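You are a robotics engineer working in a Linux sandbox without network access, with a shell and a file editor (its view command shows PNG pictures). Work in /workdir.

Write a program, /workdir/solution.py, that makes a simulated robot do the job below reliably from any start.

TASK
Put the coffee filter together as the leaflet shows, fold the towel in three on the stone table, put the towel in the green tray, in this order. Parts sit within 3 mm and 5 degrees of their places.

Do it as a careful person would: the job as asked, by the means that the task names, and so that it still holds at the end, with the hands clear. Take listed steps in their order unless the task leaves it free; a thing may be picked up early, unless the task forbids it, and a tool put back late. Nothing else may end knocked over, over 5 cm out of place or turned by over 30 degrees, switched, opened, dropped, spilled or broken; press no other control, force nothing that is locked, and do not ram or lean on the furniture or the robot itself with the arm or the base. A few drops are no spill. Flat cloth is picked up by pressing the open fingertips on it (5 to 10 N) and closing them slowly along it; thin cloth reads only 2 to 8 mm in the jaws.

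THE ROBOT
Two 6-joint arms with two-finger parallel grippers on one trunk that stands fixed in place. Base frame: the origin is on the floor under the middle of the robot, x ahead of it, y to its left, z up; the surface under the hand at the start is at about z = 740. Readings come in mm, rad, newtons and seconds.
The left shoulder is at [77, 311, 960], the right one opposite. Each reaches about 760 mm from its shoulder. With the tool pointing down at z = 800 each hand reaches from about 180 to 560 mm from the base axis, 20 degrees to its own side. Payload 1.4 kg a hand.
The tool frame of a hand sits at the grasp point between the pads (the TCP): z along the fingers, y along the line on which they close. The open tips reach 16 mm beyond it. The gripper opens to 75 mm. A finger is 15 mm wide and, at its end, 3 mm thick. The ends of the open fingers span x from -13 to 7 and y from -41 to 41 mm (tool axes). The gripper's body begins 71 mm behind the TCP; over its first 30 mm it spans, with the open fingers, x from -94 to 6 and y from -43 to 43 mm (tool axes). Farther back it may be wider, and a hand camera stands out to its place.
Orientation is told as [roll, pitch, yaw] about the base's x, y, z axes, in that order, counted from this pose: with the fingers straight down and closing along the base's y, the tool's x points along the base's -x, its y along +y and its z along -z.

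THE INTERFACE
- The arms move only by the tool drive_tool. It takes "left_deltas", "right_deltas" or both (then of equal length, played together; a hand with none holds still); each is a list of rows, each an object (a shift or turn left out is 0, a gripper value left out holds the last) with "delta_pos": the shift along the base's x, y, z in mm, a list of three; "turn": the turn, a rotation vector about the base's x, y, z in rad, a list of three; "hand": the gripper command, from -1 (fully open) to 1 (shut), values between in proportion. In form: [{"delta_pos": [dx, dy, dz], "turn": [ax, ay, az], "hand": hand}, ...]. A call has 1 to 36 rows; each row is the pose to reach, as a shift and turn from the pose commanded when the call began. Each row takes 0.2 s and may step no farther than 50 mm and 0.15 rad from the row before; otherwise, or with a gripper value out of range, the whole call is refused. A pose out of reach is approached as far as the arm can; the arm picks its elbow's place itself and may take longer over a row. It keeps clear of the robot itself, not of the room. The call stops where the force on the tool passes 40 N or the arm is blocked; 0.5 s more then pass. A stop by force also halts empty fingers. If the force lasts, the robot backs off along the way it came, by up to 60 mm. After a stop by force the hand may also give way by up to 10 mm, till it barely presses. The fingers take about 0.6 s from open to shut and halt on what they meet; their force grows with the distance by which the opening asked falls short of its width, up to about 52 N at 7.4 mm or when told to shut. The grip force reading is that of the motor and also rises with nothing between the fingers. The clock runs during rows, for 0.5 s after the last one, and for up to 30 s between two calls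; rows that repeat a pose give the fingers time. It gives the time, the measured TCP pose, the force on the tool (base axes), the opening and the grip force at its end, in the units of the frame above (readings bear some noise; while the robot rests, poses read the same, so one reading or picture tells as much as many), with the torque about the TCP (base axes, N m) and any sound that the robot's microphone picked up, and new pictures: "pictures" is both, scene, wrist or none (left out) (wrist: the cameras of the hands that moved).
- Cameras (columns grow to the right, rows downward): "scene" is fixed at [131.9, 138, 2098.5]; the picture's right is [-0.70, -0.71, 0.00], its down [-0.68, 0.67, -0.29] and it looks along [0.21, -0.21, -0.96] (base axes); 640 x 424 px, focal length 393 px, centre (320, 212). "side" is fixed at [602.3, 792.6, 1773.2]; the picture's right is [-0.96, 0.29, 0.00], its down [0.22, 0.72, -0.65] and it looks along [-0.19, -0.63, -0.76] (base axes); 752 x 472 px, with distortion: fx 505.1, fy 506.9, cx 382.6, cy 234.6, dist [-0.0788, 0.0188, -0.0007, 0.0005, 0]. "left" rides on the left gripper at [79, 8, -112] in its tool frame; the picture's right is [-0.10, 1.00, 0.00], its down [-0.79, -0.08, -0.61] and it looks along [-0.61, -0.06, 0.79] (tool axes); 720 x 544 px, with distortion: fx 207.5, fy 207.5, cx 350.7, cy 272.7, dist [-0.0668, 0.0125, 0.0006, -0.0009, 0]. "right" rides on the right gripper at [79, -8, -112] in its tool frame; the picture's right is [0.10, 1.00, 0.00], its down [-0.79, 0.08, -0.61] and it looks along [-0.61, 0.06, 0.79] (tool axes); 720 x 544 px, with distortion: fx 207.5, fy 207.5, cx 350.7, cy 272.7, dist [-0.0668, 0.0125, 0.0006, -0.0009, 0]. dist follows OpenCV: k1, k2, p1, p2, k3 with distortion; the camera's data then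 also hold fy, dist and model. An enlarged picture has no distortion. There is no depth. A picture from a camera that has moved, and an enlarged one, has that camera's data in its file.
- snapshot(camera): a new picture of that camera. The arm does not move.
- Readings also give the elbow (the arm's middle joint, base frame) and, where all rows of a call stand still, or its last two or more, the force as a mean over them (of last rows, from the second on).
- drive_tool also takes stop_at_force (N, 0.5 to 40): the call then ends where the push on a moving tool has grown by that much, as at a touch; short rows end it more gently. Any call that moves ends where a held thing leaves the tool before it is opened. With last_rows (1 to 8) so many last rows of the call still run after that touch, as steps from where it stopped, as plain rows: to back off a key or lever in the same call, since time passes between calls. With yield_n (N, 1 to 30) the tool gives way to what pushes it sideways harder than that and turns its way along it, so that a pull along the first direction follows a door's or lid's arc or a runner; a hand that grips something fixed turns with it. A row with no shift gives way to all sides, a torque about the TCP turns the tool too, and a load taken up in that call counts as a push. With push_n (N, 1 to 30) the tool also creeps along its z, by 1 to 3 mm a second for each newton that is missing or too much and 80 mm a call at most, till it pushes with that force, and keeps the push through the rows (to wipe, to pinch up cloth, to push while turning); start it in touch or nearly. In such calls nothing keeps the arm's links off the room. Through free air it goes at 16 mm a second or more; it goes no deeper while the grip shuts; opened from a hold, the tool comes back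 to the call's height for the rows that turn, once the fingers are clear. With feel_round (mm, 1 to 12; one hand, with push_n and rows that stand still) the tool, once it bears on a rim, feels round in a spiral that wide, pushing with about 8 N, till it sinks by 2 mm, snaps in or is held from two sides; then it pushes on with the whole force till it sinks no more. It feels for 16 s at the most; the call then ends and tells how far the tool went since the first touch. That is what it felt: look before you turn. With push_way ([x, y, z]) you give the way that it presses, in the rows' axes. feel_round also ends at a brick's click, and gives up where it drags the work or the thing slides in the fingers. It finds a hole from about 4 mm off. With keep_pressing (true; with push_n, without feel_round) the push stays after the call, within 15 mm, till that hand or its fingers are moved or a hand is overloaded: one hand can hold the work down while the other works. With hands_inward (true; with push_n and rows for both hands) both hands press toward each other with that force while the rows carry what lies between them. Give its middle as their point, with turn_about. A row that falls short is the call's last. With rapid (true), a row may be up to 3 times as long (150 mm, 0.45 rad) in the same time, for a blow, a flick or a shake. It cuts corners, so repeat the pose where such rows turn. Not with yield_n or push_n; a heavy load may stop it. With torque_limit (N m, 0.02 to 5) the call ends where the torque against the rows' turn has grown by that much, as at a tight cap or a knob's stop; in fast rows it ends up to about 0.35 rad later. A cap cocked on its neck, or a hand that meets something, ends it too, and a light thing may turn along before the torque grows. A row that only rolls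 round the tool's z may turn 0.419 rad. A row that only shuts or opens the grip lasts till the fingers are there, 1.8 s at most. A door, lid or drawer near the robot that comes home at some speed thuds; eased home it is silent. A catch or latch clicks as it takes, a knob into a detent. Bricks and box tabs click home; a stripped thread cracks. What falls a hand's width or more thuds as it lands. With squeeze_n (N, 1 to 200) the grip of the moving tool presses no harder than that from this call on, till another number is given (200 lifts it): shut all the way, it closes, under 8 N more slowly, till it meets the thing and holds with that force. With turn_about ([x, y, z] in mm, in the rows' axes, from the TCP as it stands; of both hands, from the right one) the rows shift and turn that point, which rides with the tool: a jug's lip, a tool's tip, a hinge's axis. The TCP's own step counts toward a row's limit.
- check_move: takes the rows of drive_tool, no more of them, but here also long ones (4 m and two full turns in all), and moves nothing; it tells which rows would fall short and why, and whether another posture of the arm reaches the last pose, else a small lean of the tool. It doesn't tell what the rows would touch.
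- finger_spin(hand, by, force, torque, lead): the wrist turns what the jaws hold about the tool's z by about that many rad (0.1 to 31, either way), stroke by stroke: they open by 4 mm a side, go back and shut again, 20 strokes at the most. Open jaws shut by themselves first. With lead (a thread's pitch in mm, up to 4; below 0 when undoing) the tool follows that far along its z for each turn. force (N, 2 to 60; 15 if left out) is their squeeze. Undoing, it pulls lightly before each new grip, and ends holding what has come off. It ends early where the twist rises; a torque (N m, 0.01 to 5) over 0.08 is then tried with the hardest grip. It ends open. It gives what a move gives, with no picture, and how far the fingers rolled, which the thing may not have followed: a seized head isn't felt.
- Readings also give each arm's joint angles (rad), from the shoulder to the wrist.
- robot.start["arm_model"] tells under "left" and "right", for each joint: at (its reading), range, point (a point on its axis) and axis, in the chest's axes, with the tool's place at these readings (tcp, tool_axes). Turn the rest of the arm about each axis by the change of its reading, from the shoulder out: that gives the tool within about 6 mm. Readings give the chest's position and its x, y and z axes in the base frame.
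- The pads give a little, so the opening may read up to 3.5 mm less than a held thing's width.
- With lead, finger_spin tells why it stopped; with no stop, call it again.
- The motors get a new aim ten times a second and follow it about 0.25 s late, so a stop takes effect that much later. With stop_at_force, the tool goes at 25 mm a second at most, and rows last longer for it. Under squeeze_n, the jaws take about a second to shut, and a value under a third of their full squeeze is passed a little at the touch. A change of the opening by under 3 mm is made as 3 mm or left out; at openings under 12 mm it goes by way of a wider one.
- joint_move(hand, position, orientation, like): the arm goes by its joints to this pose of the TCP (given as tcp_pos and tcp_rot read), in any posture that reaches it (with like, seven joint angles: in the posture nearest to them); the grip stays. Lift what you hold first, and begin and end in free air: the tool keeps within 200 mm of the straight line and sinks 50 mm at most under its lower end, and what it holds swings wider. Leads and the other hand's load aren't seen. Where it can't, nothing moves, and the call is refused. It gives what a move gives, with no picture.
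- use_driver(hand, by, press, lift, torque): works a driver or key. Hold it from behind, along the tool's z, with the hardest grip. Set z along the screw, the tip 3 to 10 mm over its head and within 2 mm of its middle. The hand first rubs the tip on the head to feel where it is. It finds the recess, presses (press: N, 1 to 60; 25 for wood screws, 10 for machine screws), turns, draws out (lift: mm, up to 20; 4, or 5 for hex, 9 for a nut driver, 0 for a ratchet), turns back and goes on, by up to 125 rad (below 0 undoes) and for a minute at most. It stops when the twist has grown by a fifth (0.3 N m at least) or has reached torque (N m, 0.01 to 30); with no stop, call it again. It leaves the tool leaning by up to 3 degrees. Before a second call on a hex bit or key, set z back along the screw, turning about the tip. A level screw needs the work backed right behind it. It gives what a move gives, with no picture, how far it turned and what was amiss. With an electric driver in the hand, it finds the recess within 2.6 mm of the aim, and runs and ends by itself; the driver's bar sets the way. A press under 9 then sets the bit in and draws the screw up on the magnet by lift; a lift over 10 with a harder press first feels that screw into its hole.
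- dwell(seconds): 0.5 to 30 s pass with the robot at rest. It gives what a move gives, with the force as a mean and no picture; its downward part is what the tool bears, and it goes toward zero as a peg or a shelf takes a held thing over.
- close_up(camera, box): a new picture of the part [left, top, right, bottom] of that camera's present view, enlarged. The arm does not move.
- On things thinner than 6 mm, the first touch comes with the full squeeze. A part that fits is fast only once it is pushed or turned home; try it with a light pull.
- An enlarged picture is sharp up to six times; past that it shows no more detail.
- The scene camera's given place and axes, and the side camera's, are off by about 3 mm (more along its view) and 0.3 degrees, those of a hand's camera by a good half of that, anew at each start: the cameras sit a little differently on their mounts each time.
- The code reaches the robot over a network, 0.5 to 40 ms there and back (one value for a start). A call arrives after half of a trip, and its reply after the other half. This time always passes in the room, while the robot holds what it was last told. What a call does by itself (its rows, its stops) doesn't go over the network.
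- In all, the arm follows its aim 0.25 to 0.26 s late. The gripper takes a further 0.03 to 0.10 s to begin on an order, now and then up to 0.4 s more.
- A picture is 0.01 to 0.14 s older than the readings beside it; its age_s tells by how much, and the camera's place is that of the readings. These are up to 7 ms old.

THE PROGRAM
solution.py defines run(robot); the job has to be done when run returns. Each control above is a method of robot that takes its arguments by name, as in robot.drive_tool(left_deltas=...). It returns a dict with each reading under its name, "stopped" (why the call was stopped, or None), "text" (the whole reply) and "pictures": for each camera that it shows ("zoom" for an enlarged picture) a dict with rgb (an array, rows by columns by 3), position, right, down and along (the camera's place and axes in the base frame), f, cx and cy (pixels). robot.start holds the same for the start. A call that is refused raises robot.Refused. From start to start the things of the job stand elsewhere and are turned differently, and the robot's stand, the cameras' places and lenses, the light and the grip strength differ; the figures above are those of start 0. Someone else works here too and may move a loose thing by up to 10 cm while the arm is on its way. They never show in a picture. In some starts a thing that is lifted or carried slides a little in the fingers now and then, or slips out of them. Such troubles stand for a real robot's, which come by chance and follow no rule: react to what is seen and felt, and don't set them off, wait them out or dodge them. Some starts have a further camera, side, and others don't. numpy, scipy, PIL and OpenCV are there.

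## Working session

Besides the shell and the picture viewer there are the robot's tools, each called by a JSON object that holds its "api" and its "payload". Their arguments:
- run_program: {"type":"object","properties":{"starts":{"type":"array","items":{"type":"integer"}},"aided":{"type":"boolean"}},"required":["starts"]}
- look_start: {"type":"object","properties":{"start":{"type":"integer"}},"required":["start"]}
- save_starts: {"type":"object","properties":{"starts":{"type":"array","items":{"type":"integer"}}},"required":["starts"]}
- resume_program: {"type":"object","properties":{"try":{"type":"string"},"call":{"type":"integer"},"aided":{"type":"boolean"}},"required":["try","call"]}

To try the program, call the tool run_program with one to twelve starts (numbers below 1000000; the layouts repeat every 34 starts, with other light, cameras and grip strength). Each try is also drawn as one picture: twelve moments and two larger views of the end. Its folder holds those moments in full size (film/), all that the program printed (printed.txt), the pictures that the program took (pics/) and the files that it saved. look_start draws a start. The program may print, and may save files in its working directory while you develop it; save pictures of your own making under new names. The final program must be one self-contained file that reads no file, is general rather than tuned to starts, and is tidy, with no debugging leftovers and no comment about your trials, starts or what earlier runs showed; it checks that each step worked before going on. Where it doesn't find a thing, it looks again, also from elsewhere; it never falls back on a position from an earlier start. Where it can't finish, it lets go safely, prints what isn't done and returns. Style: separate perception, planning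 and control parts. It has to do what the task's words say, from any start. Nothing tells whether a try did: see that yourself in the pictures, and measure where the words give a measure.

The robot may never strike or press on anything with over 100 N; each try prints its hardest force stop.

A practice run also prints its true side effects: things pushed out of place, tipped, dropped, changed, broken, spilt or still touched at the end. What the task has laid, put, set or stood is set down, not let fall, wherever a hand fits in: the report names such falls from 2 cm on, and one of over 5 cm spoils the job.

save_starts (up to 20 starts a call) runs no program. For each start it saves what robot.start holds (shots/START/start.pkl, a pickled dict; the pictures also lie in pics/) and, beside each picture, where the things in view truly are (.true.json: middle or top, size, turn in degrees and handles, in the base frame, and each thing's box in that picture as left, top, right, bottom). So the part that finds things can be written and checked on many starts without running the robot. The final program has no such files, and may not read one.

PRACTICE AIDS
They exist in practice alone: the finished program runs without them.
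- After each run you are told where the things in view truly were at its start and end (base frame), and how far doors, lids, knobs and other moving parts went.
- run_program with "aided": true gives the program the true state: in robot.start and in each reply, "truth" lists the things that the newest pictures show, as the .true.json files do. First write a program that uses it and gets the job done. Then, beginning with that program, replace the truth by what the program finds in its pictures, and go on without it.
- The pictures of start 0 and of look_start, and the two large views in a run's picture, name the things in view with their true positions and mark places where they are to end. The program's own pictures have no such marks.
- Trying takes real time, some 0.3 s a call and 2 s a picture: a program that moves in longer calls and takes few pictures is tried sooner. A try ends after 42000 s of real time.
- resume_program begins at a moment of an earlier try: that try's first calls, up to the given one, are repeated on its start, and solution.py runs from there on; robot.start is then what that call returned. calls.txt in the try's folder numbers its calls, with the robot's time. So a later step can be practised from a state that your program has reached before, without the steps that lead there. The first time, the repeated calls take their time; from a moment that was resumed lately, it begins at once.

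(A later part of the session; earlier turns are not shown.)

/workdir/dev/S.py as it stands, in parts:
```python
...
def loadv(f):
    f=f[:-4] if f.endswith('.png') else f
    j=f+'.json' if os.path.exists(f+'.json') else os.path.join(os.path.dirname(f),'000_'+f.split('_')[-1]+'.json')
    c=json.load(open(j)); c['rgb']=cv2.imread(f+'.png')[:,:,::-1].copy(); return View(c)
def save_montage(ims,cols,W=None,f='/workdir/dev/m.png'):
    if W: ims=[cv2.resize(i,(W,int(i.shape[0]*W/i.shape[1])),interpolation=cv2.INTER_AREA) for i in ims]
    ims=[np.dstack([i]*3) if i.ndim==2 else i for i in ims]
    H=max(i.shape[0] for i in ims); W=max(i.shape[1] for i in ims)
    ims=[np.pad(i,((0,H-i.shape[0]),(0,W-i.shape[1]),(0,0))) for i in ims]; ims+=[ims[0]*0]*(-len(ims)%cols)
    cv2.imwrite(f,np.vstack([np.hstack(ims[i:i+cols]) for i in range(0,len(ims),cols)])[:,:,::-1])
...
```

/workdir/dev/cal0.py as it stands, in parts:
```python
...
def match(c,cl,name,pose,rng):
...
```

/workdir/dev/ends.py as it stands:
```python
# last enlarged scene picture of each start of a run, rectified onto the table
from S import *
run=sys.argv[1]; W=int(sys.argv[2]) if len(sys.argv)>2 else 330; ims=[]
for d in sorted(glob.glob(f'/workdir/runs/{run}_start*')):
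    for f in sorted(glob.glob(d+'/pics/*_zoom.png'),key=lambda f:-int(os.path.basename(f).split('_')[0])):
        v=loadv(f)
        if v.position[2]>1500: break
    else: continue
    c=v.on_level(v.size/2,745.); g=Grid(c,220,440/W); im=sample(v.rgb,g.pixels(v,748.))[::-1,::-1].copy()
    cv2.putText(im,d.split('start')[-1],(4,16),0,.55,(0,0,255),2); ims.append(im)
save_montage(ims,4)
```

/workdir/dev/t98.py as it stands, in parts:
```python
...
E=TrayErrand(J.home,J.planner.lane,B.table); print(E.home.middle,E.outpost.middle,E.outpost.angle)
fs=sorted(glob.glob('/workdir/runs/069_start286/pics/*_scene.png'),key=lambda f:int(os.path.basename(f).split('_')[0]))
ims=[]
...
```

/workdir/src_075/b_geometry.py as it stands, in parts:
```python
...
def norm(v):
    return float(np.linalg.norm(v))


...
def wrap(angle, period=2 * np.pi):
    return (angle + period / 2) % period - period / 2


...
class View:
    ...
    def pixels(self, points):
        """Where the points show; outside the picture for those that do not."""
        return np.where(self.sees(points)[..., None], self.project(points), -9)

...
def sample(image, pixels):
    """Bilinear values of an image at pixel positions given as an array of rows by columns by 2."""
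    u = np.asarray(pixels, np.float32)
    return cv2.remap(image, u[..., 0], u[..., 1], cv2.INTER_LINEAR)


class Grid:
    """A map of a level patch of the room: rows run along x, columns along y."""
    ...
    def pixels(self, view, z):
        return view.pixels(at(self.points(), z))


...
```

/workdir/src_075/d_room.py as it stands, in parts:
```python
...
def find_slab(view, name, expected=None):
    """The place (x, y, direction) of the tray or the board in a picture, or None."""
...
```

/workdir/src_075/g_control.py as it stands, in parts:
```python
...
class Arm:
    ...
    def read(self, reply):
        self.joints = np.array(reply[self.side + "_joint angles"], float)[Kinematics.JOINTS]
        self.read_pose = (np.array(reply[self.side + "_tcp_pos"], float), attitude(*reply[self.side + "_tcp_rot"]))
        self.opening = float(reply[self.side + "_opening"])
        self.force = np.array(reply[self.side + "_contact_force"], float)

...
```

{"api": "run_program", "payload": {"starts": [1013,1014,1015,1016,1017,1018,1019,1020,1021,1022,1023,1024]}}

```text
start 1013: the program ran to its end; ended at 813 s after 559 calls; force stops 0; side effects: none; picture: runs/075_start1013/film.png
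truly, at the start (base frame, mm): plain filter cup middle [561.0, 306.0, 777.0], turned 25.0 degrees; pierced filter chamber middle [379.0, 333.0, 779.0], turned 113.0 degrees; filter plunger middle [323.0, 207.0, 773.0], turned 38.0 degrees; filter lid middle [463.0, 280.0, 761.0], turned 111.0 degrees; towel middle [450.0, -65.0, 763.0], its own corners [[494.0, -65.0, 741.0], [452.0, -147.0, 741.0], [484.0, -141.0, 759.0], [450.0, 40.0, 741.0]], 20% lying open; stone table top [595.0, -50.0, 740.0], turned -90.0 degrees; towel tray top [430.0, -336.0, 744.0], turned -86.0 degrees; coffee filter board middle [430.0, 267.0, 744.0], turned -69.0 degrees; green tray middle [430.0, -336.0, 751.0], turned -86.0 degrees
truly, at the end (base frame, mm): plain filter cup middle [391.0, 253.0, 777.0], turned 98.0 degrees; pierced filter chamber middle [391.0, 253.0, 833.0], turned 99.0 degrees; filter plunger middle [391.0, 253.0, 831.0], turned 61.0 degrees; filter lid middle [391.0, 253.0, 873.0], turned 129.0 degrees; towel middle [422.0, -332.0, 751.0], its own corners [[544.0, -243.0, 759.0], [268.0, -294.0, 745.0], [303.0, -424.0, 752.0], [557.0, -357.0, 745.0]], 38% lying open; stone table top [595.0, -50.0, 740.0], turned -90.0 degrees; towel tray top [426.0, -335.0, 744.0], turned -86.0 degrees; green tray middle [426.0, -335.0, 751.0], turned -86.0 degrees; coffee filter board middle [430.0, 267.0, 744.0], turned -69.0 degrees

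start 1014: the program ran to its end; ended at 872 s after 612 calls; force stops 0; side effects: none; picture: runs/075_start1014/film.png
truly, at the start (base frame, mm): plain filter cup middle [530.0, 286.0, 774.0], turned -143.0 degrees; pierced filter chamber middle [372.0, 346.0, 782.0], turned 97.0 degrees; filter plunger middle [279.0, 380.0, 773.0], turned 71.0 degrees; filter lid middle [486.0, 413.0, 761.0], turned -66.0 degrees; towel middle [454.0, 22.0, 761.0], its own corners [[515.0, 24.0, 741.0], [488.0, -67.0, 741.0], [453.0, -60.0, 786.0], [349.0, 82.0, 768.0]], 24% lying open; stone table top [595.0, 50.0, 740.0], turned -90.0 degrees; towel tray top [416.0, -289.0, 744.0], turned -85.0 degrees; coffee filter board middle [407.0, 350.0, 744.0], turned -83.0 degrees; green tray middle [416.0, -289.0, 751.0], turned -85.0 degrees
truly, at the end (base frame, mm): plain filter cup middle [464.0, 340.0, 777.0], turned -134.0 degrees; pierced filter chamber middle [464.0, 340.0, 833.0], turned 92.0 degrees; filter plunger middle [463.0, 340.0, 831.0], turned 24.0 degrees; filter lid middle [464.0, 340.0, 873.0], turned -89.0 degrees; towel middle [412.0, -295.0, 747.0], its own corners [[264.0, -261.0, 745.0], [547.0, -233.0, 745.0], [542.0, -345.0, 748.0], [297.0, -374.0, 745.0]], 36% lying open; stone table top [595.0, 50.0, 740.0], turned -90.0 degrees; towel tray top [417.0, -289.0, 744.0], turned -85.0 degrees; coffee filter board middle [407.0, 350.0, 744.0], turned -83.0 degrees; green tray middle [417.0, -289.0, 751.0], turned -85.0 degrees

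start 1015: the program ran to its end; ended at 510 s after 404 calls; force stops 0; side effects: none; picture: runs/075_start1015/film.png
truly, at the start (base frame, mm): plain filter cup middle [311.0, 141.0, 774.0], turned -83.0 degrees; pierced filter chamber middle [217.0, 187.0, 780.0], turned -128.0 degrees; filter plunger middle [274.0, 278.0, 773.0], turned -76.0 degrees; filter lid middle [417.0, 215.0, 761.0], turned 87.0 degrees; towel middle [447.0, -99.0, 768.0], its own corners [[491.0, -119.0, 741.0], [443.0, -190.0, 741.0], [477.0, -168.0, 778.0], [369.0, 13.0, 759.0]], 18% lying open; stone table top [545.0, -100.0, 740.0], turned -90.0 degrees; towel tray top [374.0, -399.0, 744.0], turned -98.0 degrees; green tray middle [374.0, -399.0, 751.0], turned -98.0 degrees; coffee filter board middle [382.0, 217.0, 744.0], turned -93.0 degrees
truly, at the end (base frame, mm): plain filter cup middle [336.0, 221.0, 777.0], turned -67.0 degrees; pierced filter chamber middle [336.0, 221.0, 833.0], turned -86.0 degrees; filter plunger middle [336.0, 220.0, 831.0], turned -41.0 degrees; filter lid middle [336.0, 220.0, 873.0], turned 120.0 degrees; towel middle [366.0, -410.0, 748.0], its own corners [[483.0, -483.0, 760.0], [242.0, -420.0, 748.0], [241.0, -330.0, 745.0], [522.0, -381.0, 745.0]], 35% lying open; stone table top [545.0, -100.0, 740.0], turned -90.0 degrees; towel tray top [377.0, -397.0, 744.0], turned -98.0 degrees; green tray middle [377.0, -397.0, 751.0], turned -98.0 degrees; coffee filter board middle [382.0, 217.0, 744.0], turned -93.0 degrees

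start 1016: the program ran to its end; ended at 1309 s after 973 calls; force stops 0; side effects: none; picture: runs/075_start1016/film.png
truly, at the start (base frame, mm): plain filter cup middle [575.0, 377.0, 775.0], turned -89.0 degrees; pierced filter chamber middle [389.0, 322.0, 782.0], turned 83.0 degrees; filter plunger middle [413.0, 241.0, 771.0], turned 0.0 degrees; filter lid middle [458.0, 314.0, 761.0], turned 83.0 degrees; towel middle [494.0, 34.0, 767.0], its own corners [[540.0, 20.0, 741.0], [498.0, -77.0, 741.0], [522.0, -50.0, 753.0], [460.0, 152.0, 775.0]], 17% lying open; stone table top [595.0, 0.0, 740.0], turned -90.0 degrees; towel tray top [423.0, -274.0, 744.0], turned -87.0 degrees; green tray middle [423.0, -274.0, 751.0], turned -87.0 degrees; coffee filter board middle [423.0, 318.0, 744.0], turned -97.0 degrees
truly, at the end (base frame, mm): plain filter cup middle [332.0, 370.0, 777.0], turned -110.0 degrees; pierced filter chamber middle [332.0, 370.0, 833.0], turned 104.0 degrees; filter plunger middle [331.0, 370.0, 831.0], turned 40.0 degrees; filter lid middle [332.0, 370.0, 873.0], turned 82.0 degrees; towel middle [432.0, -272.0, 748.0], its own corners [[295.0, -216.0, 745.0], [576.0, -222.0, 750.0], [572.0, -333.0, 759.0], [297.0, -348.0, 751.0]], 35% lying open; stone table top [595.0, 0.0, 740.0], turned -90.0 degrees; towel tray top [428.0, -274.0, 744.0], turned -86.0 degrees; green tray middle [428.0, -274.0, 751.0], turned -86.0 degrees; coffee filter board middle [423.0, 318.0, 744.0], turned -97.0 degrees

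start 1017: the program ran to its end; ended at 602 s after 453 calls; force stops 0; side effects: none; picture: runs/075_start1017/film.png
truly, at the start (base frame, mm): plain filter cup middle [572.0, 208.0, 775.0], turned 61.0 degrees; pierced filter chamber middle [388.0, 262.0, 782.0], turned 98.0 degrees; filter plunger middle [293.0, 330.0, 770.0], turned 46.0 degrees; filter lid middle [553.0, 317.0, 761.0], turned 171.0 degrees; towel middle [422.0, -11.0, 764.0], its own corners [[471.0, -48.0, 741.0], [484.0, -121.0, 741.0], [467.0, -86.0, 773.0], [439.0, 106.0, 741.0]], 21% lying open; stone table top [595.0, -50.0, 740.0], turned -90.0 degrees; towel tray top [404.0, -340.0, 744.0], turned -94.0 degrees; coffee filter board middle [423.0, 267.0, 744.0], turned -82.0 degrees; green tray middle [404.0, -340.0, 751.0], turned -94.0 degrees
truly, at the end (base frame, mm): plain filter cup middle [471.0, 272.0, 777.0], turned 67.0 degrees; pierced filter chamber middle [471.0, 272.0, 833.0], turned 103.0 degrees; filter plunger middle [472.0, 272.0, 831.0], turned 4.0 degrees; filter lid middle [472.0, 271.0, 873.0], turned 179.0 degrees; towel middle [417.0, -337.0, 749.0], its own corners [[278.0, -253.0, 747.0], [563.0, -274.0, 745.0], [552.0, -419.0, 767.0], [275.0, -399.0, 770.0]], 39% lying open; stone table top [595.0, -50.0, 740.0], turned -90.0 degrees; towel tray top [408.0, -339.0, 744.0], turned -92.0 degrees; green tray middle [408.0, -339.0, 751.0], turned -92.0 degrees; coffee filter board middle [423.0, 267.0, 744.0], turned -82.0 degrees

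start 1018: the program ran to its end; ended at 2048 s after 1288 calls; force stops 0; side effects: none; picture: runs/075_start1018/film.png
truly, at the start (base frame, mm): plain filter cup middle [718.0, -186.0, 775.0], turned 18.0 degrees; pierced filter chamber middle [506.0, -131.0, 782.0], turned 25.0 degrees; filter plunger middle [444.0, -28.0, 770.0], turned 42.0 degrees; filter lid middle [596.0, -161.0, 761.0], turned 41.0 degrees; towel middle [334.0, -346.0, 768.0], its own corners [[361.0, -383.0, 741.0], [281.0, -419.0, 741.0], [308.0, -426.0, 763.0], [321.0, -259.0, 791.0]], 17% lying open; stone table top [456.0, -456.0, 740.0], turned -135.0 degrees; towel tray top [141.0, -505.0, 744.0], turned -123.0 degrees; green tray middle [141.0, -505.0, 751.0], turned -123.0 degrees
truly, at the end (base frame, mm): plain filter cup middle [512.0, -92.0, 777.0], turned 49.0 degrees; pierced filter chamber middle [512.0, -92.0, 833.0], turned 47.0 degrees; filter plunger middle [512.0, -92.0, 831.0], turned 61.0 degrees; filter lid middle [512.0, -91.0, 873.0], turned 81.0 degrees; towel middle [124.0, -505.0, 750.0], its own corners [[221.0, -632.0, 752.0], [0.0, -501.0, 748.0], [35.0, -368.0, 745.0], [266.0, -511.0, 755.0]], 39% lying open; stone table top [456.0, -456.0, 740.0], turned -135.0 degrees; towel tray top [139.0, -507.0, 744.0], turned -122.0 degrees; green tray middle [139.0, -507.0, 751.0], turned -122.0 degrees
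Not done: put the board back in its place. Reason: the hands do not get it there.

start 1019: the program ran to its end; ended at 1832 s after 1145 calls; force stops 0; side effects: none; picture: runs/075_start1019/film.png
truly, at the start (base frame, mm): plain filter cup middle [516.0, 396.0, 777.0], turned 114.0 degrees; pierced filter chamber middle [322.0, 430.0, 782.0], turned -56.0 degrees; filter plunger middle [269.0, 327.0, 773.0], turned 119.0 degrees; filter lid middle [409.0, 385.0, 761.0], turned 93.0 degrees; towel middle [388.0, 2.0, 759.0], its own corners [[442.0, -5.0, 741.0], [401.0, -84.0, 741.0], [420.0, -82.0, 756.0], [295.0, 35.0, 741.0]], 22% lying open; stone table top [545.0, 50.0, 740.0], turned -90.0 degrees; towel tray top [363.0, -196.0, 744.0], turned -90.0 degrees; coffee filter board middle [375.0, 383.0, 744.0], turned -87.0 degrees; green tray middle [363.0, -196.0, 751.0], turned -90.0 degrees
truly, at the end (base frame, mm): plain filter cup middle [485.0, 395.0, 777.0], turned 111.0 degrees; pierced filter chamber middle [485.0, 395.0, 833.0], turned -72.0 degrees; filter plunger middle [485.0, 393.0, 831.0], turned 73.0 degrees; filter lid middle [485.0, 394.0, 873.0], turned 94.0 degrees; towel middle [379.0, -194.0, 748.0], its own corners [[236.0, -271.0, 756.0], [490.0, -237.0, 748.0], [518.0, -132.0, 745.0], [236.0, -141.0, 745.0]], 36% lying open; stone table top [545.0, 50.0, 740.0], turned -90.0 degrees; towel tray top [374.0, -196.0, 744.0], turned -87.0 degrees; coffee filter board middle [375.0, 383.0, 744.0], turned -87.0 degrees; green tray middle [374.0, -196.0, 751.0], turned -87.0 degrees

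start 1020: the program ran to its end; ended at 723 s after 601 calls; force stops 0; side effects: none; picture: runs/075_start1020/film.png
truly, at the start (base frame, mm): plain filter cup middle [513.0, 236.0, 777.0], turned -84.0 degrees; pierced filter chamber middle [397.0, 287.0, 779.0], turned 83.0 degrees; filter plunger middle [232.0, 169.0, 773.0], turned 129.0 degrees; filter lid middle [407.0, 206.0, 761.0], turned 90.0 degrees; towel middle [470.0, -72.0, 768.0], its own corners [[510.0, -87.0, 741.0], [473.0, -181.0, 741.0], [502.0, -144.0, 776.0], [420.0, -24.0, 743.0]], 16% lying open; stone table top [545.0, -100.0, 740.0], turned -90.0 degrees; towel tray top [346.0, -455.0, 744.0], turned -83.0 degrees; coffee filter board middle [372.0, 206.0, 744.0], turned -90.0 degrees; green tray middle [346.0, -455.0, 751.0], turned -83.0 degrees
truly, at the end (base frame, mm): plain filter cup middle [480.0, 239.0, 777.0], turned -87.0 degrees; pierced filter chamber middle [479.0, 239.0, 833.0], turned 70.0 degrees; filter plunger middle [479.0, 239.0, 831.0], turned -157.0 degrees; filter lid middle [479.0, 239.0, 873.0], turned 63.0 degrees; towel middle [350.0, -454.0, 747.0], its own corners [[488.0, -376.0, 745.0], [208.0, -405.0, 745.0], [216.0, -541.0, 757.0], [490.0, -497.0, 751.0]], 36% lying open; stone table top [545.0, -100.0, 740.0], turned -90.0 degrees; towel tray top [343.0, -453.0, 744.0], turned -83.0 degrees; green tray middle [343.0, -453.0, 751.0], turned -83.0 degrees; coffee filter board middle [372.0, 206.0, 744.0], turned -90.0 degrees

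start 1021: the program ran to its end; ended at 944 s after 638 calls; force stops 0; side effects: none; picture: runs/075_start1021/film.png
truly, at the start (base frame, mm): plain filter cup middle [474.0, 285.0, 777.0], turned 165.0 degrees; pierced filter chamber middle [317.0, 235.0, 782.0], turned 90.0 degrees; filter plunger middle [238.0, 181.0, 773.0], turned -36.0 degrees; filter lid middle [428.0, 164.0, 760.0], turned -167.0 degrees; towel middle [431.0, -143.0, 763.0], its own corners [[503.0, -146.0, 741.0], [474.0, -235.0, 741.0], [437.0, -254.0, 765.0], [358.0, -108.0, 741.0]], 23% lying open; stone table top [545.0, -100.0, 740.0], turned -90.0 degrees; towel tray top [370.0, -391.0, 744.0], turned -110.0 degrees; coffee filter board middle [352.0, 235.0, 744.0], turned -90.0 degrees; green tray middle [370.0, -391.0, 751.0], turned -110.0 degrees
truly, at the end (base frame, mm): plain filter cup middle [477.0, 285.0, 777.0], turned 166.0 degrees; pierced filter chamber middle [477.0, 285.0, 833.0], turned 116.0 degrees; filter plunger middle [476.0, 283.0, 831.0], turned 43.0 degrees; filter lid middle [478.0, 285.0, 873.0], turned -149.0 degrees; towel middle [376.0, -402.0, 748.0], its own corners [[528.0, -389.0, 745.0], [259.0, -304.0, 746.0], [228.0, -410.0, 765.0], [489.0, -497.0, 758.0]], 34% lying open; stone table top [545.0, -100.0, 740.0], turned -90.0 degrees; towel tray top [376.0, -391.0, 744.0], turned -110.0 degrees; green tray middle [376.0, -391.0, 751.0], turned -110.0 degrees; coffee filter board middle [352.0, 235.0, 744.0], turned -91.0 degrees

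start 1022: the program ran to its end; ended at 604 s after 432 calls; force stops 0; side effects: none; picture: runs/075_start1022/film.png
truly, at the start (base frame, mm): plain filter cup middle [568.0, 279.0, 775.0], turned -71.0 degrees; pierced filter chamber middle [372.0, 250.0, 782.0], turned 91.0 degrees; filter plunger middle [272.0, 287.0, 773.0], turned 126.0 degrees; filter lid middle [468.0, 202.0, 761.0], turned 41.0 degrees; towel middle [516.0, -14.0, 763.0], its own corners [[558.0, -32.0, 741.0], [512.0, -128.0, 741.0], [546.0, -94.0, 769.0], [583.0, 88.0, 741.0]], 22% lying open; stone table top [595.0, -50.0, 740.0], turned -90.0 degrees; towel tray top [386.0, -386.0, 744.0], turned -93.0 degrees; coffee filter board middle [407.0, 251.0, 744.0], turned -89.0 degrees; green tray middle [386.0, -386.0, 751.0], turned -93.0 degrees
truly, at the end (base frame, mm): plain filter cup middle [470.0, 281.0, 777.0], turned -95.0 degrees; pierced filter chamber middle [471.0, 282.0, 833.0], turned 98.0 degrees; filter plunger middle [470.0, 281.0, 831.0], turned 173.0 degrees; filter lid middle [471.0, 282.0, 873.0], turned 86.0 degrees; towel middle [391.0, -392.0, 747.0], its own corners [[528.0, -464.0, 758.0], [249.0, -456.0, 748.0], [251.0, -333.0, 747.0], [532.0, -328.0, 748.0]], 35% lying open; stone table top [595.0, -50.0, 740.0], turned -90.0 degrees; towel tray top [385.0, -383.0, 744.0], turned -93.0 degrees; green tray middle [385.0, -383.0, 751.0], turned -93.0 degrees; coffee filter board middle [407.0, 251.0, 744.0], turned -89.0 degrees

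start 1023: the program ran to its end; ended at 737 s after 533 calls; force stops 0; side effects: none; picture: runs/075_start1023/film.png
truly, at the start (base frame, mm): plain filter cup middle [529.0, 260.0, 777.0], turned 46.0 degrees; pierced filter chamber middle [270.0, 186.0, 778.0], turned 160.0 degrees; filter plunger middle [275.0, 320.0, 773.0], turned -148.0 degrees; filter lid middle [423.0, 205.0, 761.0], turned -79.0 degrees; towel middle [511.0, -58.0, 766.0], its own corners [[550.0, -69.0, 741.0], [499.0, -154.0, 741.0], [540.0, -127.0, 770.0], [462.0, 35.0, 741.0]], 17% lying open; stone table top [595.0, -50.0, 740.0], turned -90.0 degrees; towel tray top [417.0, -341.0, 744.0], turned -88.0 degrees; coffee filter board middle [402.0, 267.0, 744.0], turned -93.0 degrees; green tray middle [417.0, -341.0, 751.0], turned -88.0 degrees
truly, at the end (base frame, mm): plain filter cup middle [465.0, 272.0, 777.0], turned 46.0 degrees; pierced filter chamber middle [465.0, 271.0, 833.0], turned -156.0 degrees; filter plunger middle [465.0, 271.0, 831.0], turned 157.0 degrees; filter lid middle [465.0, 271.0, 873.0], turned 1.0 degrees; towel middle [394.0, -355.0, 749.0], its own corners [[515.0, -392.0, 752.0], [257.0, -431.0, 760.0], [261.0, -296.0, 745.0], [539.0, -303.0, 751.0]], 34% lying open; stone table top [595.0, -50.0, 740.0], turned -90.0 degrees; towel tray top [415.0, -337.0, 744.0], turned -87.0 degrees; green tray middle [415.0, -337.0, 751.0], turned -87.0 degrees; coffee filter board middle [402.0, 267.0, 744.0], turned -93.0 degrees

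start 1024: the program ran to its end; ended at 1476 s after 989 calls; force stops 0; side effects: none; picture: runs/075_start1024/film.png
truly, at the start (base frame, mm): plain filter cup middle [577.0, 277.0, 777.0], turned -28.0 degrees; pierced filter chamber middle [318.0, 240.0, 782.0], turned -114.0 degrees; filter plunger middle [294.0, 323.0, 773.0], turned -167.0 degrees; filter lid middle [466.0, 301.0, 761.0], turned 93.0 degrees; towel middle [499.0, -58.0, 761.0], its own corners [[565.0, -69.0, 741.0], [538.0, -157.0, 741.0], [508.0, -146.0, 765.0], [416.0, 2.0, 741.0]], 23% lying open; stone table top [595.0, -50.0, 740.0], turned -90.0 degrees; towel tray top [393.0, -372.0, 744.0], turned -97.0 degrees; coffee filter board middle [431.0, 299.0, 744.0], turned -87.0 degrees; green tray middle [393.0, -372.0, 751.0], turned -97.0 degrees
truly, at the end (base frame, mm): plain filter cup middle [391.0, 302.0, 777.0], turned -25.0 degrees; pierced filter chamber middle [390.0, 303.0, 833.0], turned -104.0 degrees; filter plunger middle [389.0, 301.0, 831.0], turned 151.0 degrees; filter lid middle [391.0, 303.0, 873.0], turned 136.0 degrees; towel middle [387.0, -373.0, 749.0], its own corners [[271.0, -278.0, 748.0], [543.0, -344.0, 751.0], [505.0, -459.0, 750.0], [239.0, -413.0, 745.0]], 36% lying open; stone table top [595.0, -50.0, 740.0], turned -90.0 degrees; towel tray top [394.0, -371.0, 744.0], turned -96.0 degrees; green tray middle [394.0, -371.0, 751.0], turned -96.0 degrees; coffee filter board middle [432.0, 299.0, 744.0], turned -87.0 degrees
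```

```bash
cd /workdir/dev; python3 ends.py 075
```

```text
(no output)
```

View /workdir/dev/m.png

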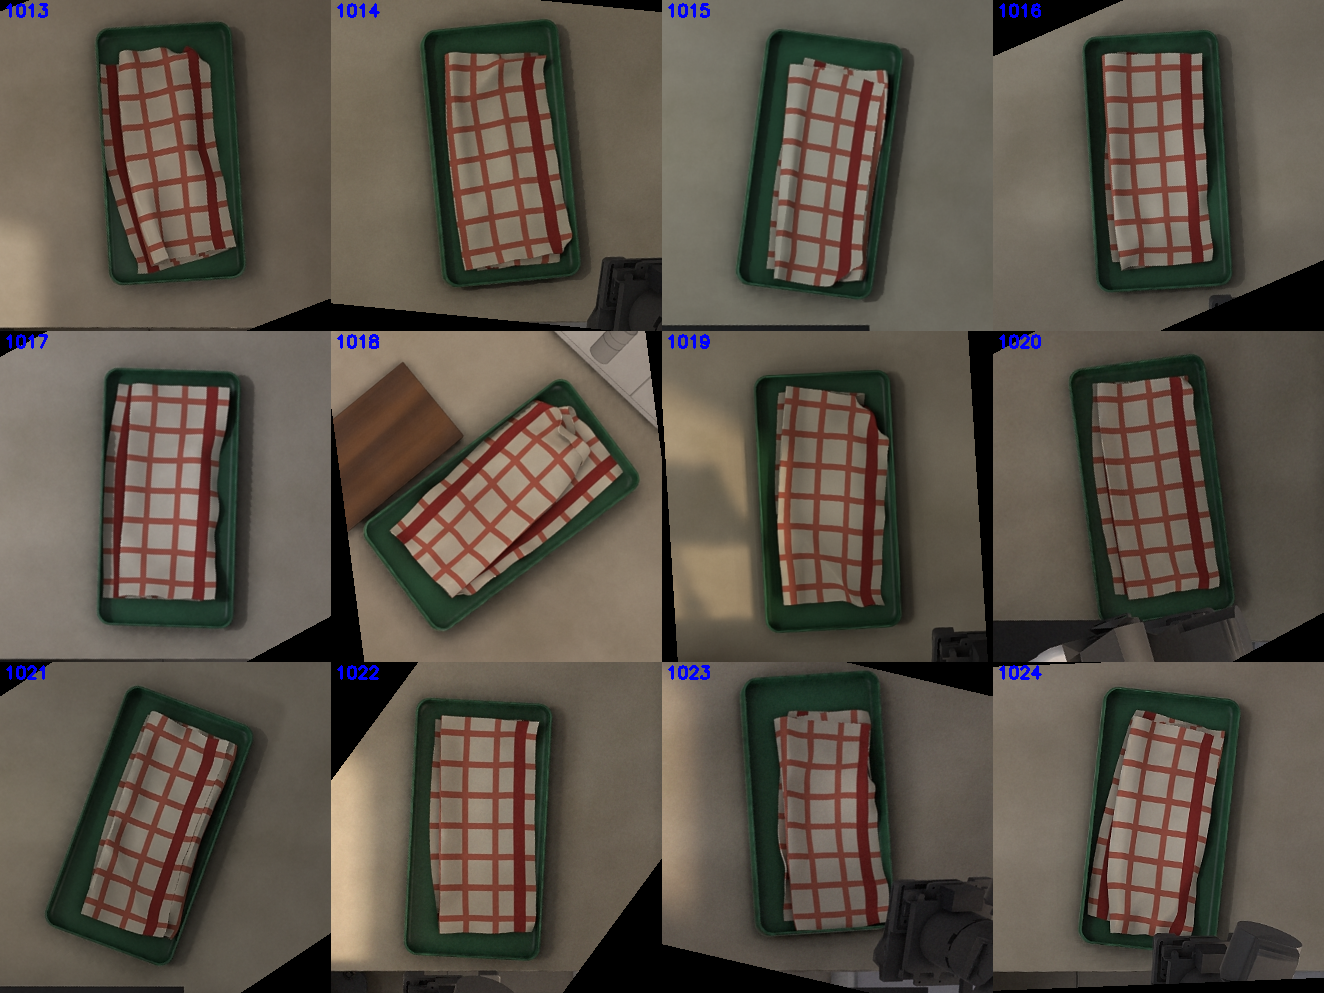

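View /workdir/runs/075_start1018/film.png

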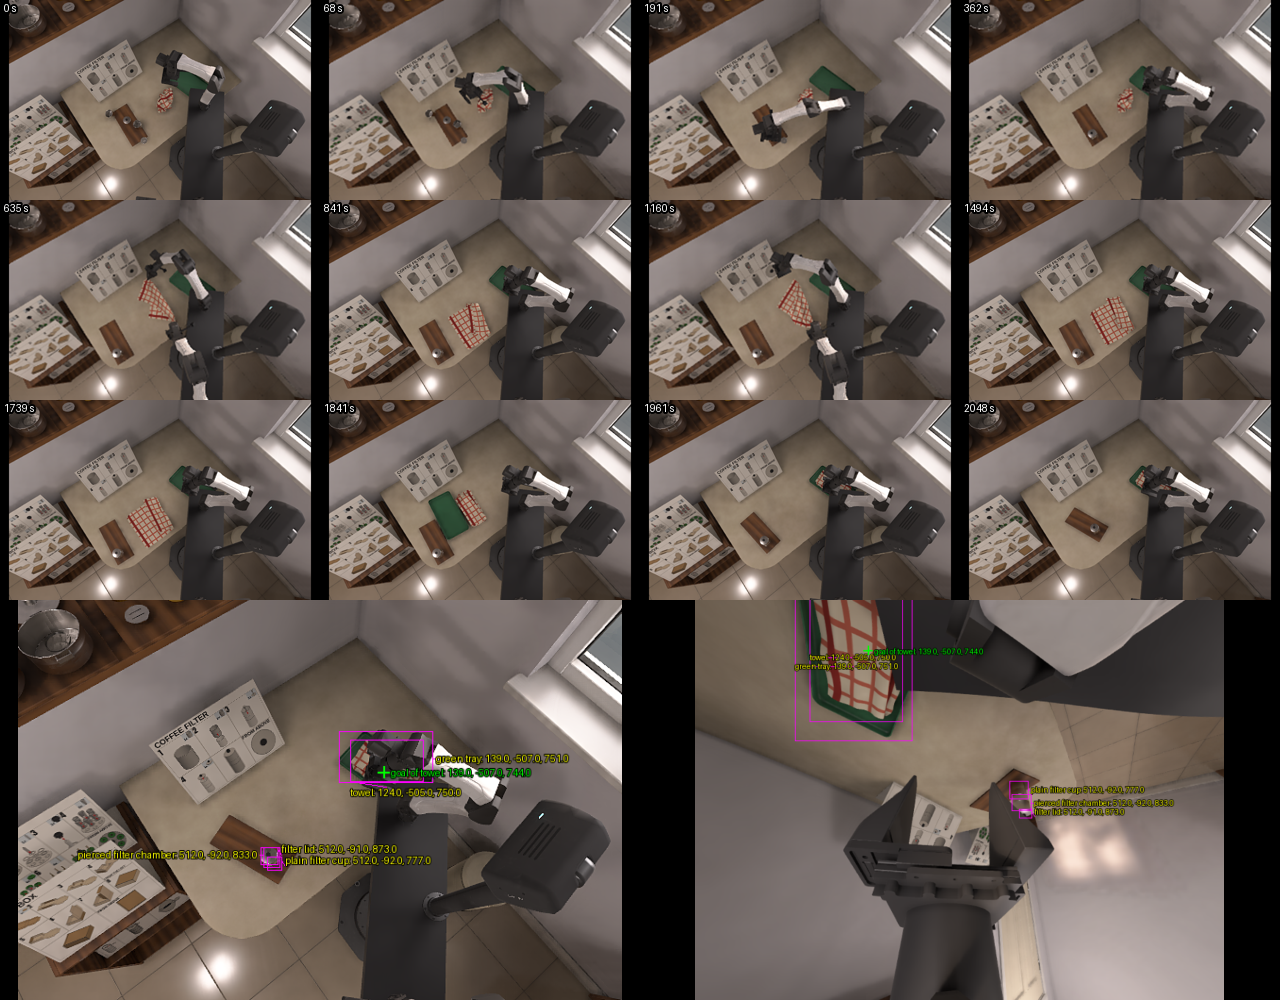

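```bash
cd /workdir/dev; cat ../src/fc_plan_tray.py | sed -n 85,130p; grep -n "def shove" -A32 ../src/k_cloth.py; grep -n "def find_again" -A22 ../src/h_job.py; ls ../runs/075_start1018/pics | grep scene.png | tail -14 | tr '\n' ' '; ls ../runs/075_start1018/film; cat ends.py
```

```text
def board_strokes(room, arms, goal):
    """Strokes (hand, first and last stance) with which fingertips push the board sideways to a goal.

    The right hand guides it with both fingers; where that cannot get behind it, the left one nudges it with one.
    Both aim at its weight, which the stack draws toward the near end, and the single finger also steers it.
    """
    board, goal = (Rect(place.middle, room.table.angle + wrap(place.angle - room.table.angle, np.pi), *BOARD_SIZE)
                   for place in (room.board, goal))
    way, half = goal.middle - board.middle, BOARD_SIZE[1] / 2
    sense, stack = np.sign(way @ board.across), board.local(room.posts[0])[0]
    for gap in (95, 110, 125):
        first, last = (stance(place.point(stack + gap, -sense * (half + play)), TABLE_Z, place.angle + np.pi / 2)
                       for place, play in ((board, 22), (goal, 6)))
        if norm(first[:2] - arms["right"].kinematics.base) < 622:
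            yield "right", first, last
    aim = 0.3 * stack - half * unit(way) @ board.along + 300 * (board.angle - goal.angle)
    for along in sorted(range(-110, 41, 10), key=lambda along: abs(along - aim)):
        finger = board.point(along, half + 10) - 16 * unit(way)
        yaw = arms["left"].kinematics.bearing(finger)
        first = stance(finger + 41 * left_of(heading(yaw)), TABLE_Z, yaw)
        if sense < 0 and along > aim - 170:
            yield "left", first, first + stance(min(norm(way) + 18, 90) * unit(way), 0, 0)


def board_stroke(room, arms, goal):
    """The first such stroke that has room, with the hand's steady tilt; or None. The stack goes along with it."""
    for side, first, last in board_strokes(room, arms, goal):
        ends = Route(room, arms, {side: [first]}, np.inf), Route(room.bare(), arms, {side: [last]}, np.inf)
        if all(route.lack <= 0 for route in ends):
            return side, first, last, max(route.tilts[side][0] for route in ends)
    return None


def board_aside(room):
    """Where the board leaves room for the work of both hands, and the left one can still fetch it back."""
    axes = np.array([room.table.along, room.table.across])
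    shift = np.clip([400, 495] - axes @ room.board.middle, [-75, 0], [0, 230])
    return Rect(room.board.middle + shift @ axes, room.board.angle, *BOARD_SIZE)


def lies_at(place, goal, tolerance):
    """Whether a rectangle stands within so many mm of another all round."""
    return goal.distance(place.corners()).max() < tolerance
118:    def shove(self, side, first, last, tilt):
119-        """Feel for the table with a hand's open fingertips and lead them just over it from one stance to another.
120-
121-        They are eased up where they drag on the table, and give up where they jam on it.
122-        """
123-        arm = self.arms[side]
124-        self.carry({side: [at_height(first, z) for z in (TRAVEL_Z, BOARD_Z + 40, BOARD_Z + 8)]},
125-                   (45.0, 40.0, 14.0), {side: FULL_OPENING}, tilt)
126-        self.rig.settle({side: arm.aim}, 1.5, 2)
127-        self.rig.stand({side: [None] * 24}, push_n=4.0, push_way=[0, 0, -1])
128-        z = self.tip(side)[2] + 4.5
129-        on_table = abs(z - TABLE_Z - 8 * np.sin(tilt)) < 11
130-        for place in np.linspace(first, last, 2 + int(norm(last - first) / 20)) if on_table else ():
131-            route = Route(self.bench.room.bare(), self.arms, {side: [at_height(place, z)]}, 6.0, tilt)
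132-            if not self.rig.play(route.paths()) or arm.force[2] > 18:
133-                break
134-            drags = arm.force[2] > 5.5
135-            z += 0.7 * drags
136-            self.rig.nudge(side, FINGERTIP, at(self.tip(side), z + 1.5 * drags), 0.8, 2)
137-        self.rig.shift(side, at(-10 * unit((last - first)[:2]), 10))
138-        self.rig.shift(side, (TRAVEL_Z - self.tip(side)[2]) * UP)
139-
140-    def let_go(self, sides, width=WIDE):
141-        """Open the fingers so far, draw them up and open them wide."""
142-        self.rig.stand({side: [width] * 2 for side in sides})
143-        ways = {side: [self.raised(side, z) for z in (self.tip(side)[2] + 25, TRAVEL_Z)] for side in sides}
144-        self.rig.play(Route(self.bench.room, self.arms, ways, (15.0, 45.0)).paths())
145-        if width < self.WIDE:
146-            self.rig.stand({side: [self.WIDE] * 2 for side in sides})
22:    def find_again(self, view):
23-        """Follow the tray and the board, with what stands on it, in a picture; tells whether one has moved."""
24-        room, moved = self.room, False
25-        for name in SLABS:
26-            place = find_slab(view, name, self.slabs[name])
27-            if place is not None and not lies_at(Rect(place[:2], place[2], *SLABS[name][0]), self.slab(name), 5):
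28-                place[2] = self.slabs[name][2] + wrap(place[2] - self.slabs[name][2], np.pi)
29-                self.slabs[name], moved = place, True
30-        self.posts = room.with_board(self.slab("board")).posts
31-        return moved
32-
33-    def rest_pose(self, side):
34-        arm = self.rig.arms[side]
35-        return at(arm.kinematics.base + [115, 30 * arm.sign], 1030), attitude(0.0, -0.35, 0.0)
36-
37-    def way_up(self, side):
38-        """A pose straight above the hand, clear of all that stands on the table."""
39-        arm = self.rig.arms[side]
40-        position, axes = arm.aim
41-        if position[2] >= SAFE_Z:
42-            return position, axes
43-        return np.array([max(position[0], 270.0), position[1], SAFE_Z]), axes
44-
1225_scene.png 1243_scene.png 1257_scene.png 1264_scene.png 1291_scene.png 1323_scene.png 1345_scene.png 397_scene.png 447_scene.png 448_scene.png 688_scene.png 698_scene.png 726_scene.png 829_scene.png 00_0s.png
01_68s.png
02_191s.png
03_362s.png
04_635s.png
05_841s.png
06_1160s.png
07_1494s.png
08_1739s.png
09_1841s.png
10_1961s.png
11_2048s.png
# last enlarged scene picture of each start of a run, rectified onto the table
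from S import *
run=sys.argv[1]; W=int(sys.argv[2]) if len(sys.argv)>2 else 330; ims=[]
for d in sorted(glob.glob(f'/workdir/runs/{run}_start*')):
    for f in sorted(glob.glob(d+'/pics/*_zoom.png'),key=lambda f:-int(os.path.basename(f).split('_')[0])):
        v=loadv(f)
        if v.position[2]>1500: break
    else: continue
    c=v.on_level(v.size/2,745.); g=Grid(c,220,440/W); im=sample(v.rgb,g.pixels(v,748.))[::-1,::-1].copy()
    cv2.putText(im,d.split('start')[-1],(4,16),0,.55,(0,0,255),2); ims.append(im)
save_montage(ims,4)
```

```bash
cd /workdir/dev; cat > t126.py <<'E'
from S import *
d='../runs/075_start1018/pics/'; g=np.array([573,-135,np.radians(-49)]); ims=[]
fs=sorted(glob.glob(d+'*_scene.png'),key=lambda f:int(os.path.basename(f).split('_')[0]))
for f in fs:
    v=loadv(f); n=int(os.path.basename(f).split('_')[0])
    if 450<n<1225: continue
    p=find_slab(v,'board',g)
    if p is not None: g=p; print(n,p[:2].round(),round(np.degrees(wrap(p[2],np.pi))))
    if n>1230 or n==0:
        G=Grid((580,-80),230,1.5); im=np.clip(sample(v.rgb,G.pixels(v,748.))[::-1,::-1]*1.4,0,255).astype(np.uint8).copy(); cv2.putText(im,str(n),(4,16),0,.55,(0,0,255),2); ims.append(im)
save_montage(ims,4)
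E
python3 t126.py; tail -130 ../runs/075_start1018/calls.txt | awk '{print $1,$2,$4}' | tr '\n' ';' | cut -c1-1500
```

```text
0 [ 569. -141.] -49
3 [ 569. -141.] -49
397 [ 569. -141.] -49
447 [640.  -7.] -51
448 [640.  -7.] -51
1225 [640.  -8.] -51
1243 [640.  -8.] -51
1257 [640.  -7.] -51
1264 [640.  -7.] -51
1291 [626. -76.] -38
1323 [ 601. -117.] -26
1345 [ 591. -139.] -23
1159 1834.1 drive_tool;1160 1835.3 drive_tool;1161 1840.0 drive_tool;1162 1841.0 dwell;1163 1841.0 snapshot;1164 1842.0 close_up;1165 1847.2 drive_tool;1166 1848.0 drive_tool;1167 1853.7 drive_tool;1168 1854.7 drive_tool;1169 1856.9 drive_tool;1170 1859.7 drive_tool;1171 1861.2 drive_tool;1172 1864.6 drive_tool;1173 1865.9 drive_tool;1174 1868.0 drive_tool;1175 1869.8 drive_tool;1176 1871.0 drive_tool;1177 1872.9 drive_tool;1178 1874.6 drive_tool;1179 1878.2 drive_tool;1180 1879.2 dwell;1181 1879.2 snapshot;1182 1880.1 close_up;1183 1886.0 drive_tool;1184 1886.7 drive_tool;1185 1887.4 drive_tool;1186 1889.3 drive_tool;1187 1890.6 drive_tool;1188 1896.5 drive_tool;1189 1902.2 drive_tool;1190 1903.4 drive_tool;1191 1905.3 drive_tool;1192 1906.5 drive_tool;1193 1908.4 drive_tool;1194 1909.4 dwell;1195 1909.4 snapshot;1196 1914.0 drive_tool;1197 1915.0 dwell;1198 1915.1 snapshot;1199 1915.4 close_up;1200 1919.7 drive_tool;1201 1920.7 dwell;1202 1920.7 snapshot;1203 1921.4 snapshot;1204 1926.9 drive_tool;1205 1927.6 drive_tool;1206 1928.3 drive_tool;1207 1933.7 drive_tool;1208 1934.4 drive_tool;1209 1935.4 dwell;1210 1936.2 drive_tool;1211 1937.2 dwell;1212 1937.9 drive_tool;1213 1939.2 drive_tool;1214 1940.3 dwell;1215 1941.6 drive_tool;1216 1942.6 dwell;1217 1943.4 drive_tool;1218 1944.4 dwell;1219 1945.5 drive_tool;1220 1946.5 dwell;1221 1947.9 drive_tool;1222 1948.9 dwell;1223 1950.0 drive_tool;1224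 1951.0 dwell;1225 1952.1 drive_tool;1226 1956.4 drive_tool;1227 1959.6 drive_t
```

View /workdir/dev/m.png

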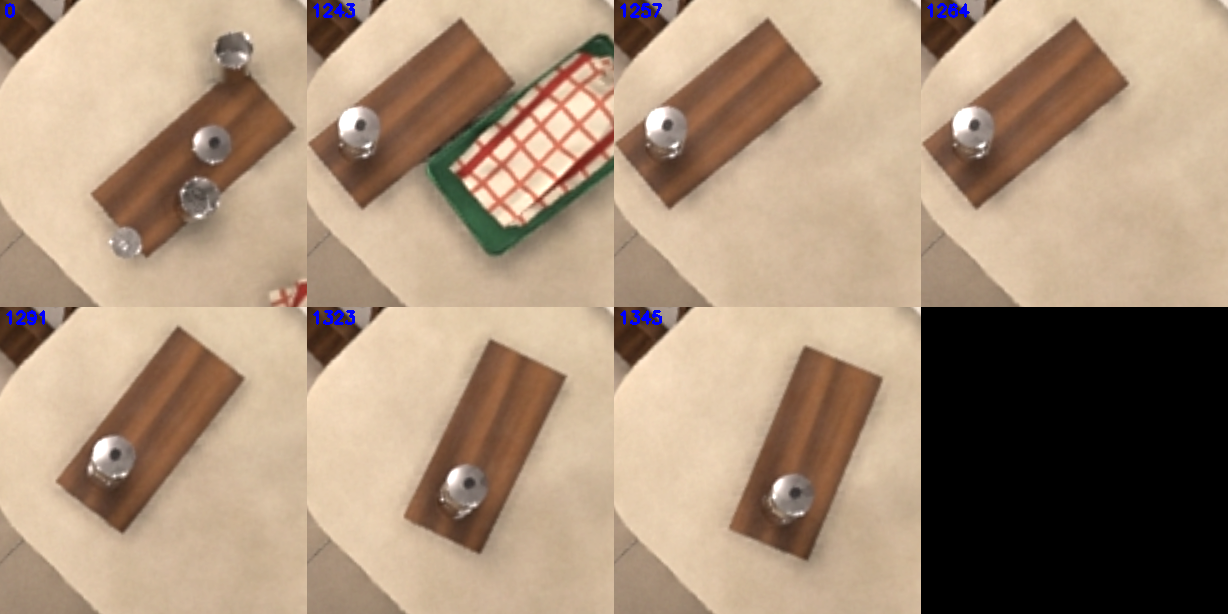

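```bash
cd /workdir/dev; cat > t127.py <<'E'
import glob,re,numpy as np
for d in sorted(glob.glob('../runs/0[5-7]*')):
    try: L=open(d+'/log.txt').read().split('\n')
    except: continue
    P=[re.match(r'PACKET #(\d+) t(\d+) flaw (\S+) true \[(.*?)\] hems (\d+) (\d+) (\d+) x (\d+) out (-?\d+)',l) for l in L]; P=[m for m in P if m]
    if not P or int(d[8:11])<55: continue
    done=[l for l in L if l.startswith('DONE')]
    print(d[8:],' '.join('%s%s/%d'%('T' if int(m[9])<8 else '',m[3],max(map(int,m[4].split()))) for m in P),'w',P[-1][8],done[0][5:] if done else 'UNFINISHED')
E
python3 t127.py | cut -c1-170; python3 - <<'E'
import numpy as np
from scipy.spatial.transform import Rotation as R
D={1013:[[544,-243],[268,-294],[303,-424],[557,-357]],1014:[[264,-261],[547,-233],[542,-345],[297,-374]],1015:[[483,-483],[242,-420],[241,-330],[522,-381]],1016:[[295,-216],[576,-222],[572,-333],[297,-348]],1017:[[278,-253],[563,-274],[552,-419],[275,-399]],1018:[[221,-632],[0,-501],[35,-368],[266,-511]],1019:[[236,-271],[490,-237],[518,-132],[236,-141]],1020:[[488,-376],[208,-405],[216,-541],[490,-497]],1021:[[528,-389],[259,-304],[228,-410],[489,-497]],1022:[[528,-464],[249,-456],[251,-333],[532,-328]],1023:[[515,-392],[257,-431],[261,-296],[539,-303]],1024:[[271,-278],[543,-344],[505,-459],[239,-413]]}
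for k,C in D.items():
    C=np.array(C,float); best=None
    for m in (1,-1):
        I=np.array([(0,140*m),(0,-140*m),(126.7,-140*m),(126.7,140*m)],float); I-=I.mean(0); X=C-C.mean(0)
        a=np.arctan2(np.sum(I[:,0]*X[:,1]-I[:,1]*X[:,0]),np.sum(I*X)); e=np.linalg.norm(I@R.from_rotvec([0,0,a]).as_matrix()[:2,:2].T-X,axis=1)
        if best is None or e.max()<best.max(): best=e
    print(k,best.round())
E
```

```text
055_start161 6/16 139/78 w 267 UNFINISHED
056_start161 6/16 T37/14 w 165 UNFINISHED
057_start172 5/2 5/2 T15/3 w 143 t566 towel 298
057_start173 18/10 20/10 21/11 22/15 21/15 21/15 T24/11 w 152 t796 towel 430
057_start174 8/20 8/20 T18/5 w 146 t805 towel 579
057_start175 21/23 20/23 109/56 10/6 10/6 T12/7 w 140 t2373 towel 2114
057_start176 19/14 19/14 T17/14 w 145 t1104 towel 852
057_start177 17/10 17/10 T19/13 w 148 t559 towel 348
057_start178 13/12 13/12 T11/14 w 134 t588 towel 325
057_start179 14/24 14/24 T13/13 w 141 t702 towel 419
057_start180 19/13 18/13 T24/13 w 153 t525 towel 292
057_start181 19/10 19/10 T14/11 w 133 t732 towel 460
057_start182 9/28 10/28 T16/5 w 144 t1132 towel 834
062_start48 4/4 4/4 4/4 132/74 w 260 1038.1
064_start82 19/15 19/15 T25/21 25/21 w 135 t796 towel 576
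067_start202 52/20 w 168 t2290 towel 1783
068_start116 33/19 29/28 29/28 31/30 T52/38 w 133 t2244 towel 2028
068_start238 10/14 11/14 T20/12 T24/13 w 152 t739 towel 456
068_start240 15/10 15/10 22/13 21/13 T25/15 T26/15 w 154 t760 towel 455
068_start242 3/5 3/5 8/9 T34/20 23/20 23/20 97/50 w 225 t2102 towel 1784
068_start244 11/10 11/10 14/16 13/16 16/19 18/18 18/18 9/6 9/6 T13/8 13/9 w 138 t1032 towel 739
068_start246 9/7 8/7 T33/24 3/4 3/4 T17/7 T15/9 w 143 t1021 towel 775
068_start248 20/28 21/28 35/25 18/31 18/31 38/34 23/50 21/50 24/49 23/49 22/46 144/81 13/20 14/20 13/27 T12/22 T15/23 w 142 t1964 towel 1729
068_start250 11/26 11/26 T9/13 T9/10 w 137 t1694 towel 1478
068_start265 23/47 27/47 T19/48 19/46 w 143 t764 towel 435
068_start267 8/15 7/15 T18/8 T21/8 w 149 t548 towel 292
068_start269 18/14 20/14 17/11 20/14 20/14 28/19 T22/13 T26/13 w 154 t905 towel 667
069_start277 1/17 3/17 T35/18 30/16 13/8 12/8 11/8 T12/6 T12/6 w 141 t1069 towel 849
069_start279 18/12 19/12 17/14 17/14 T26/16 T20/16 w 149 t760 towel 479
069_start281 2/1 2/1 5/4 13/10 13/10 148/99 16/6 15/6 T24/13 T24/13 w 152 t1106 towel 878
069_start286 14/10 w 138 UNFINISHED
069_start304 25/18 24/18 T16/16 16/16 w 136 t989 towel 669
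069_start406 16/24 16/24 17/12 w 138 UNFINISHED
070_start184 11/8 11/8 T11/12 11/11 w 135 t1245 towel 878
070_start218 34/25 21/30 125/39 w 145 UNFINISHED
070_start276 4/14 4/14 T31/20 T34/20 7/21 7/21 T10/16 T9/17 w 137 t1422 towel 1184
070_start283 9/6 9/6 11/10 11/10 8/8 T22/8 22/8 w 150 t842 towel 535
070_start285 3/3 4/3 5/6 T19/9 T18/7 w 146 t659 towel 411
070_start286 22/15 16/44 16/44 T18/20 18/22 w 146 t1483 towel 1280
072_start252 5/3 7/3 T13/4 T86/5 13/8 14/8 26/13 T32/19 w 160 UNFINISHED
072_start287 20/23 20/23 T58/74 7/8 7/8 T28/20 T31/20 w 160 t853 towel 563
072_start320 22/50 w 142 UNFINISHED
072_start338 21/38 w 144 UNFINISHED
1013 [ 6.  3.  9. 12.]
1014 [ 6.  8. 18. 18.]
1015 [17. 26. 19. 10.]
1016 [2. 8. 9. 3.]
1017 [11.  9. 10.  9.]
1018 [ 7. 25. 13. 18.]
1019 [ 7. 27. 13.  9.]
1020 [6. 5. 8. 8.]
1021 [6. 8. 8. 7.]
1022 [4. 1. 2. 5.]
1023 [30.  8. 10. 17.]
1024 [ 6.  4. 10.  8.]
```

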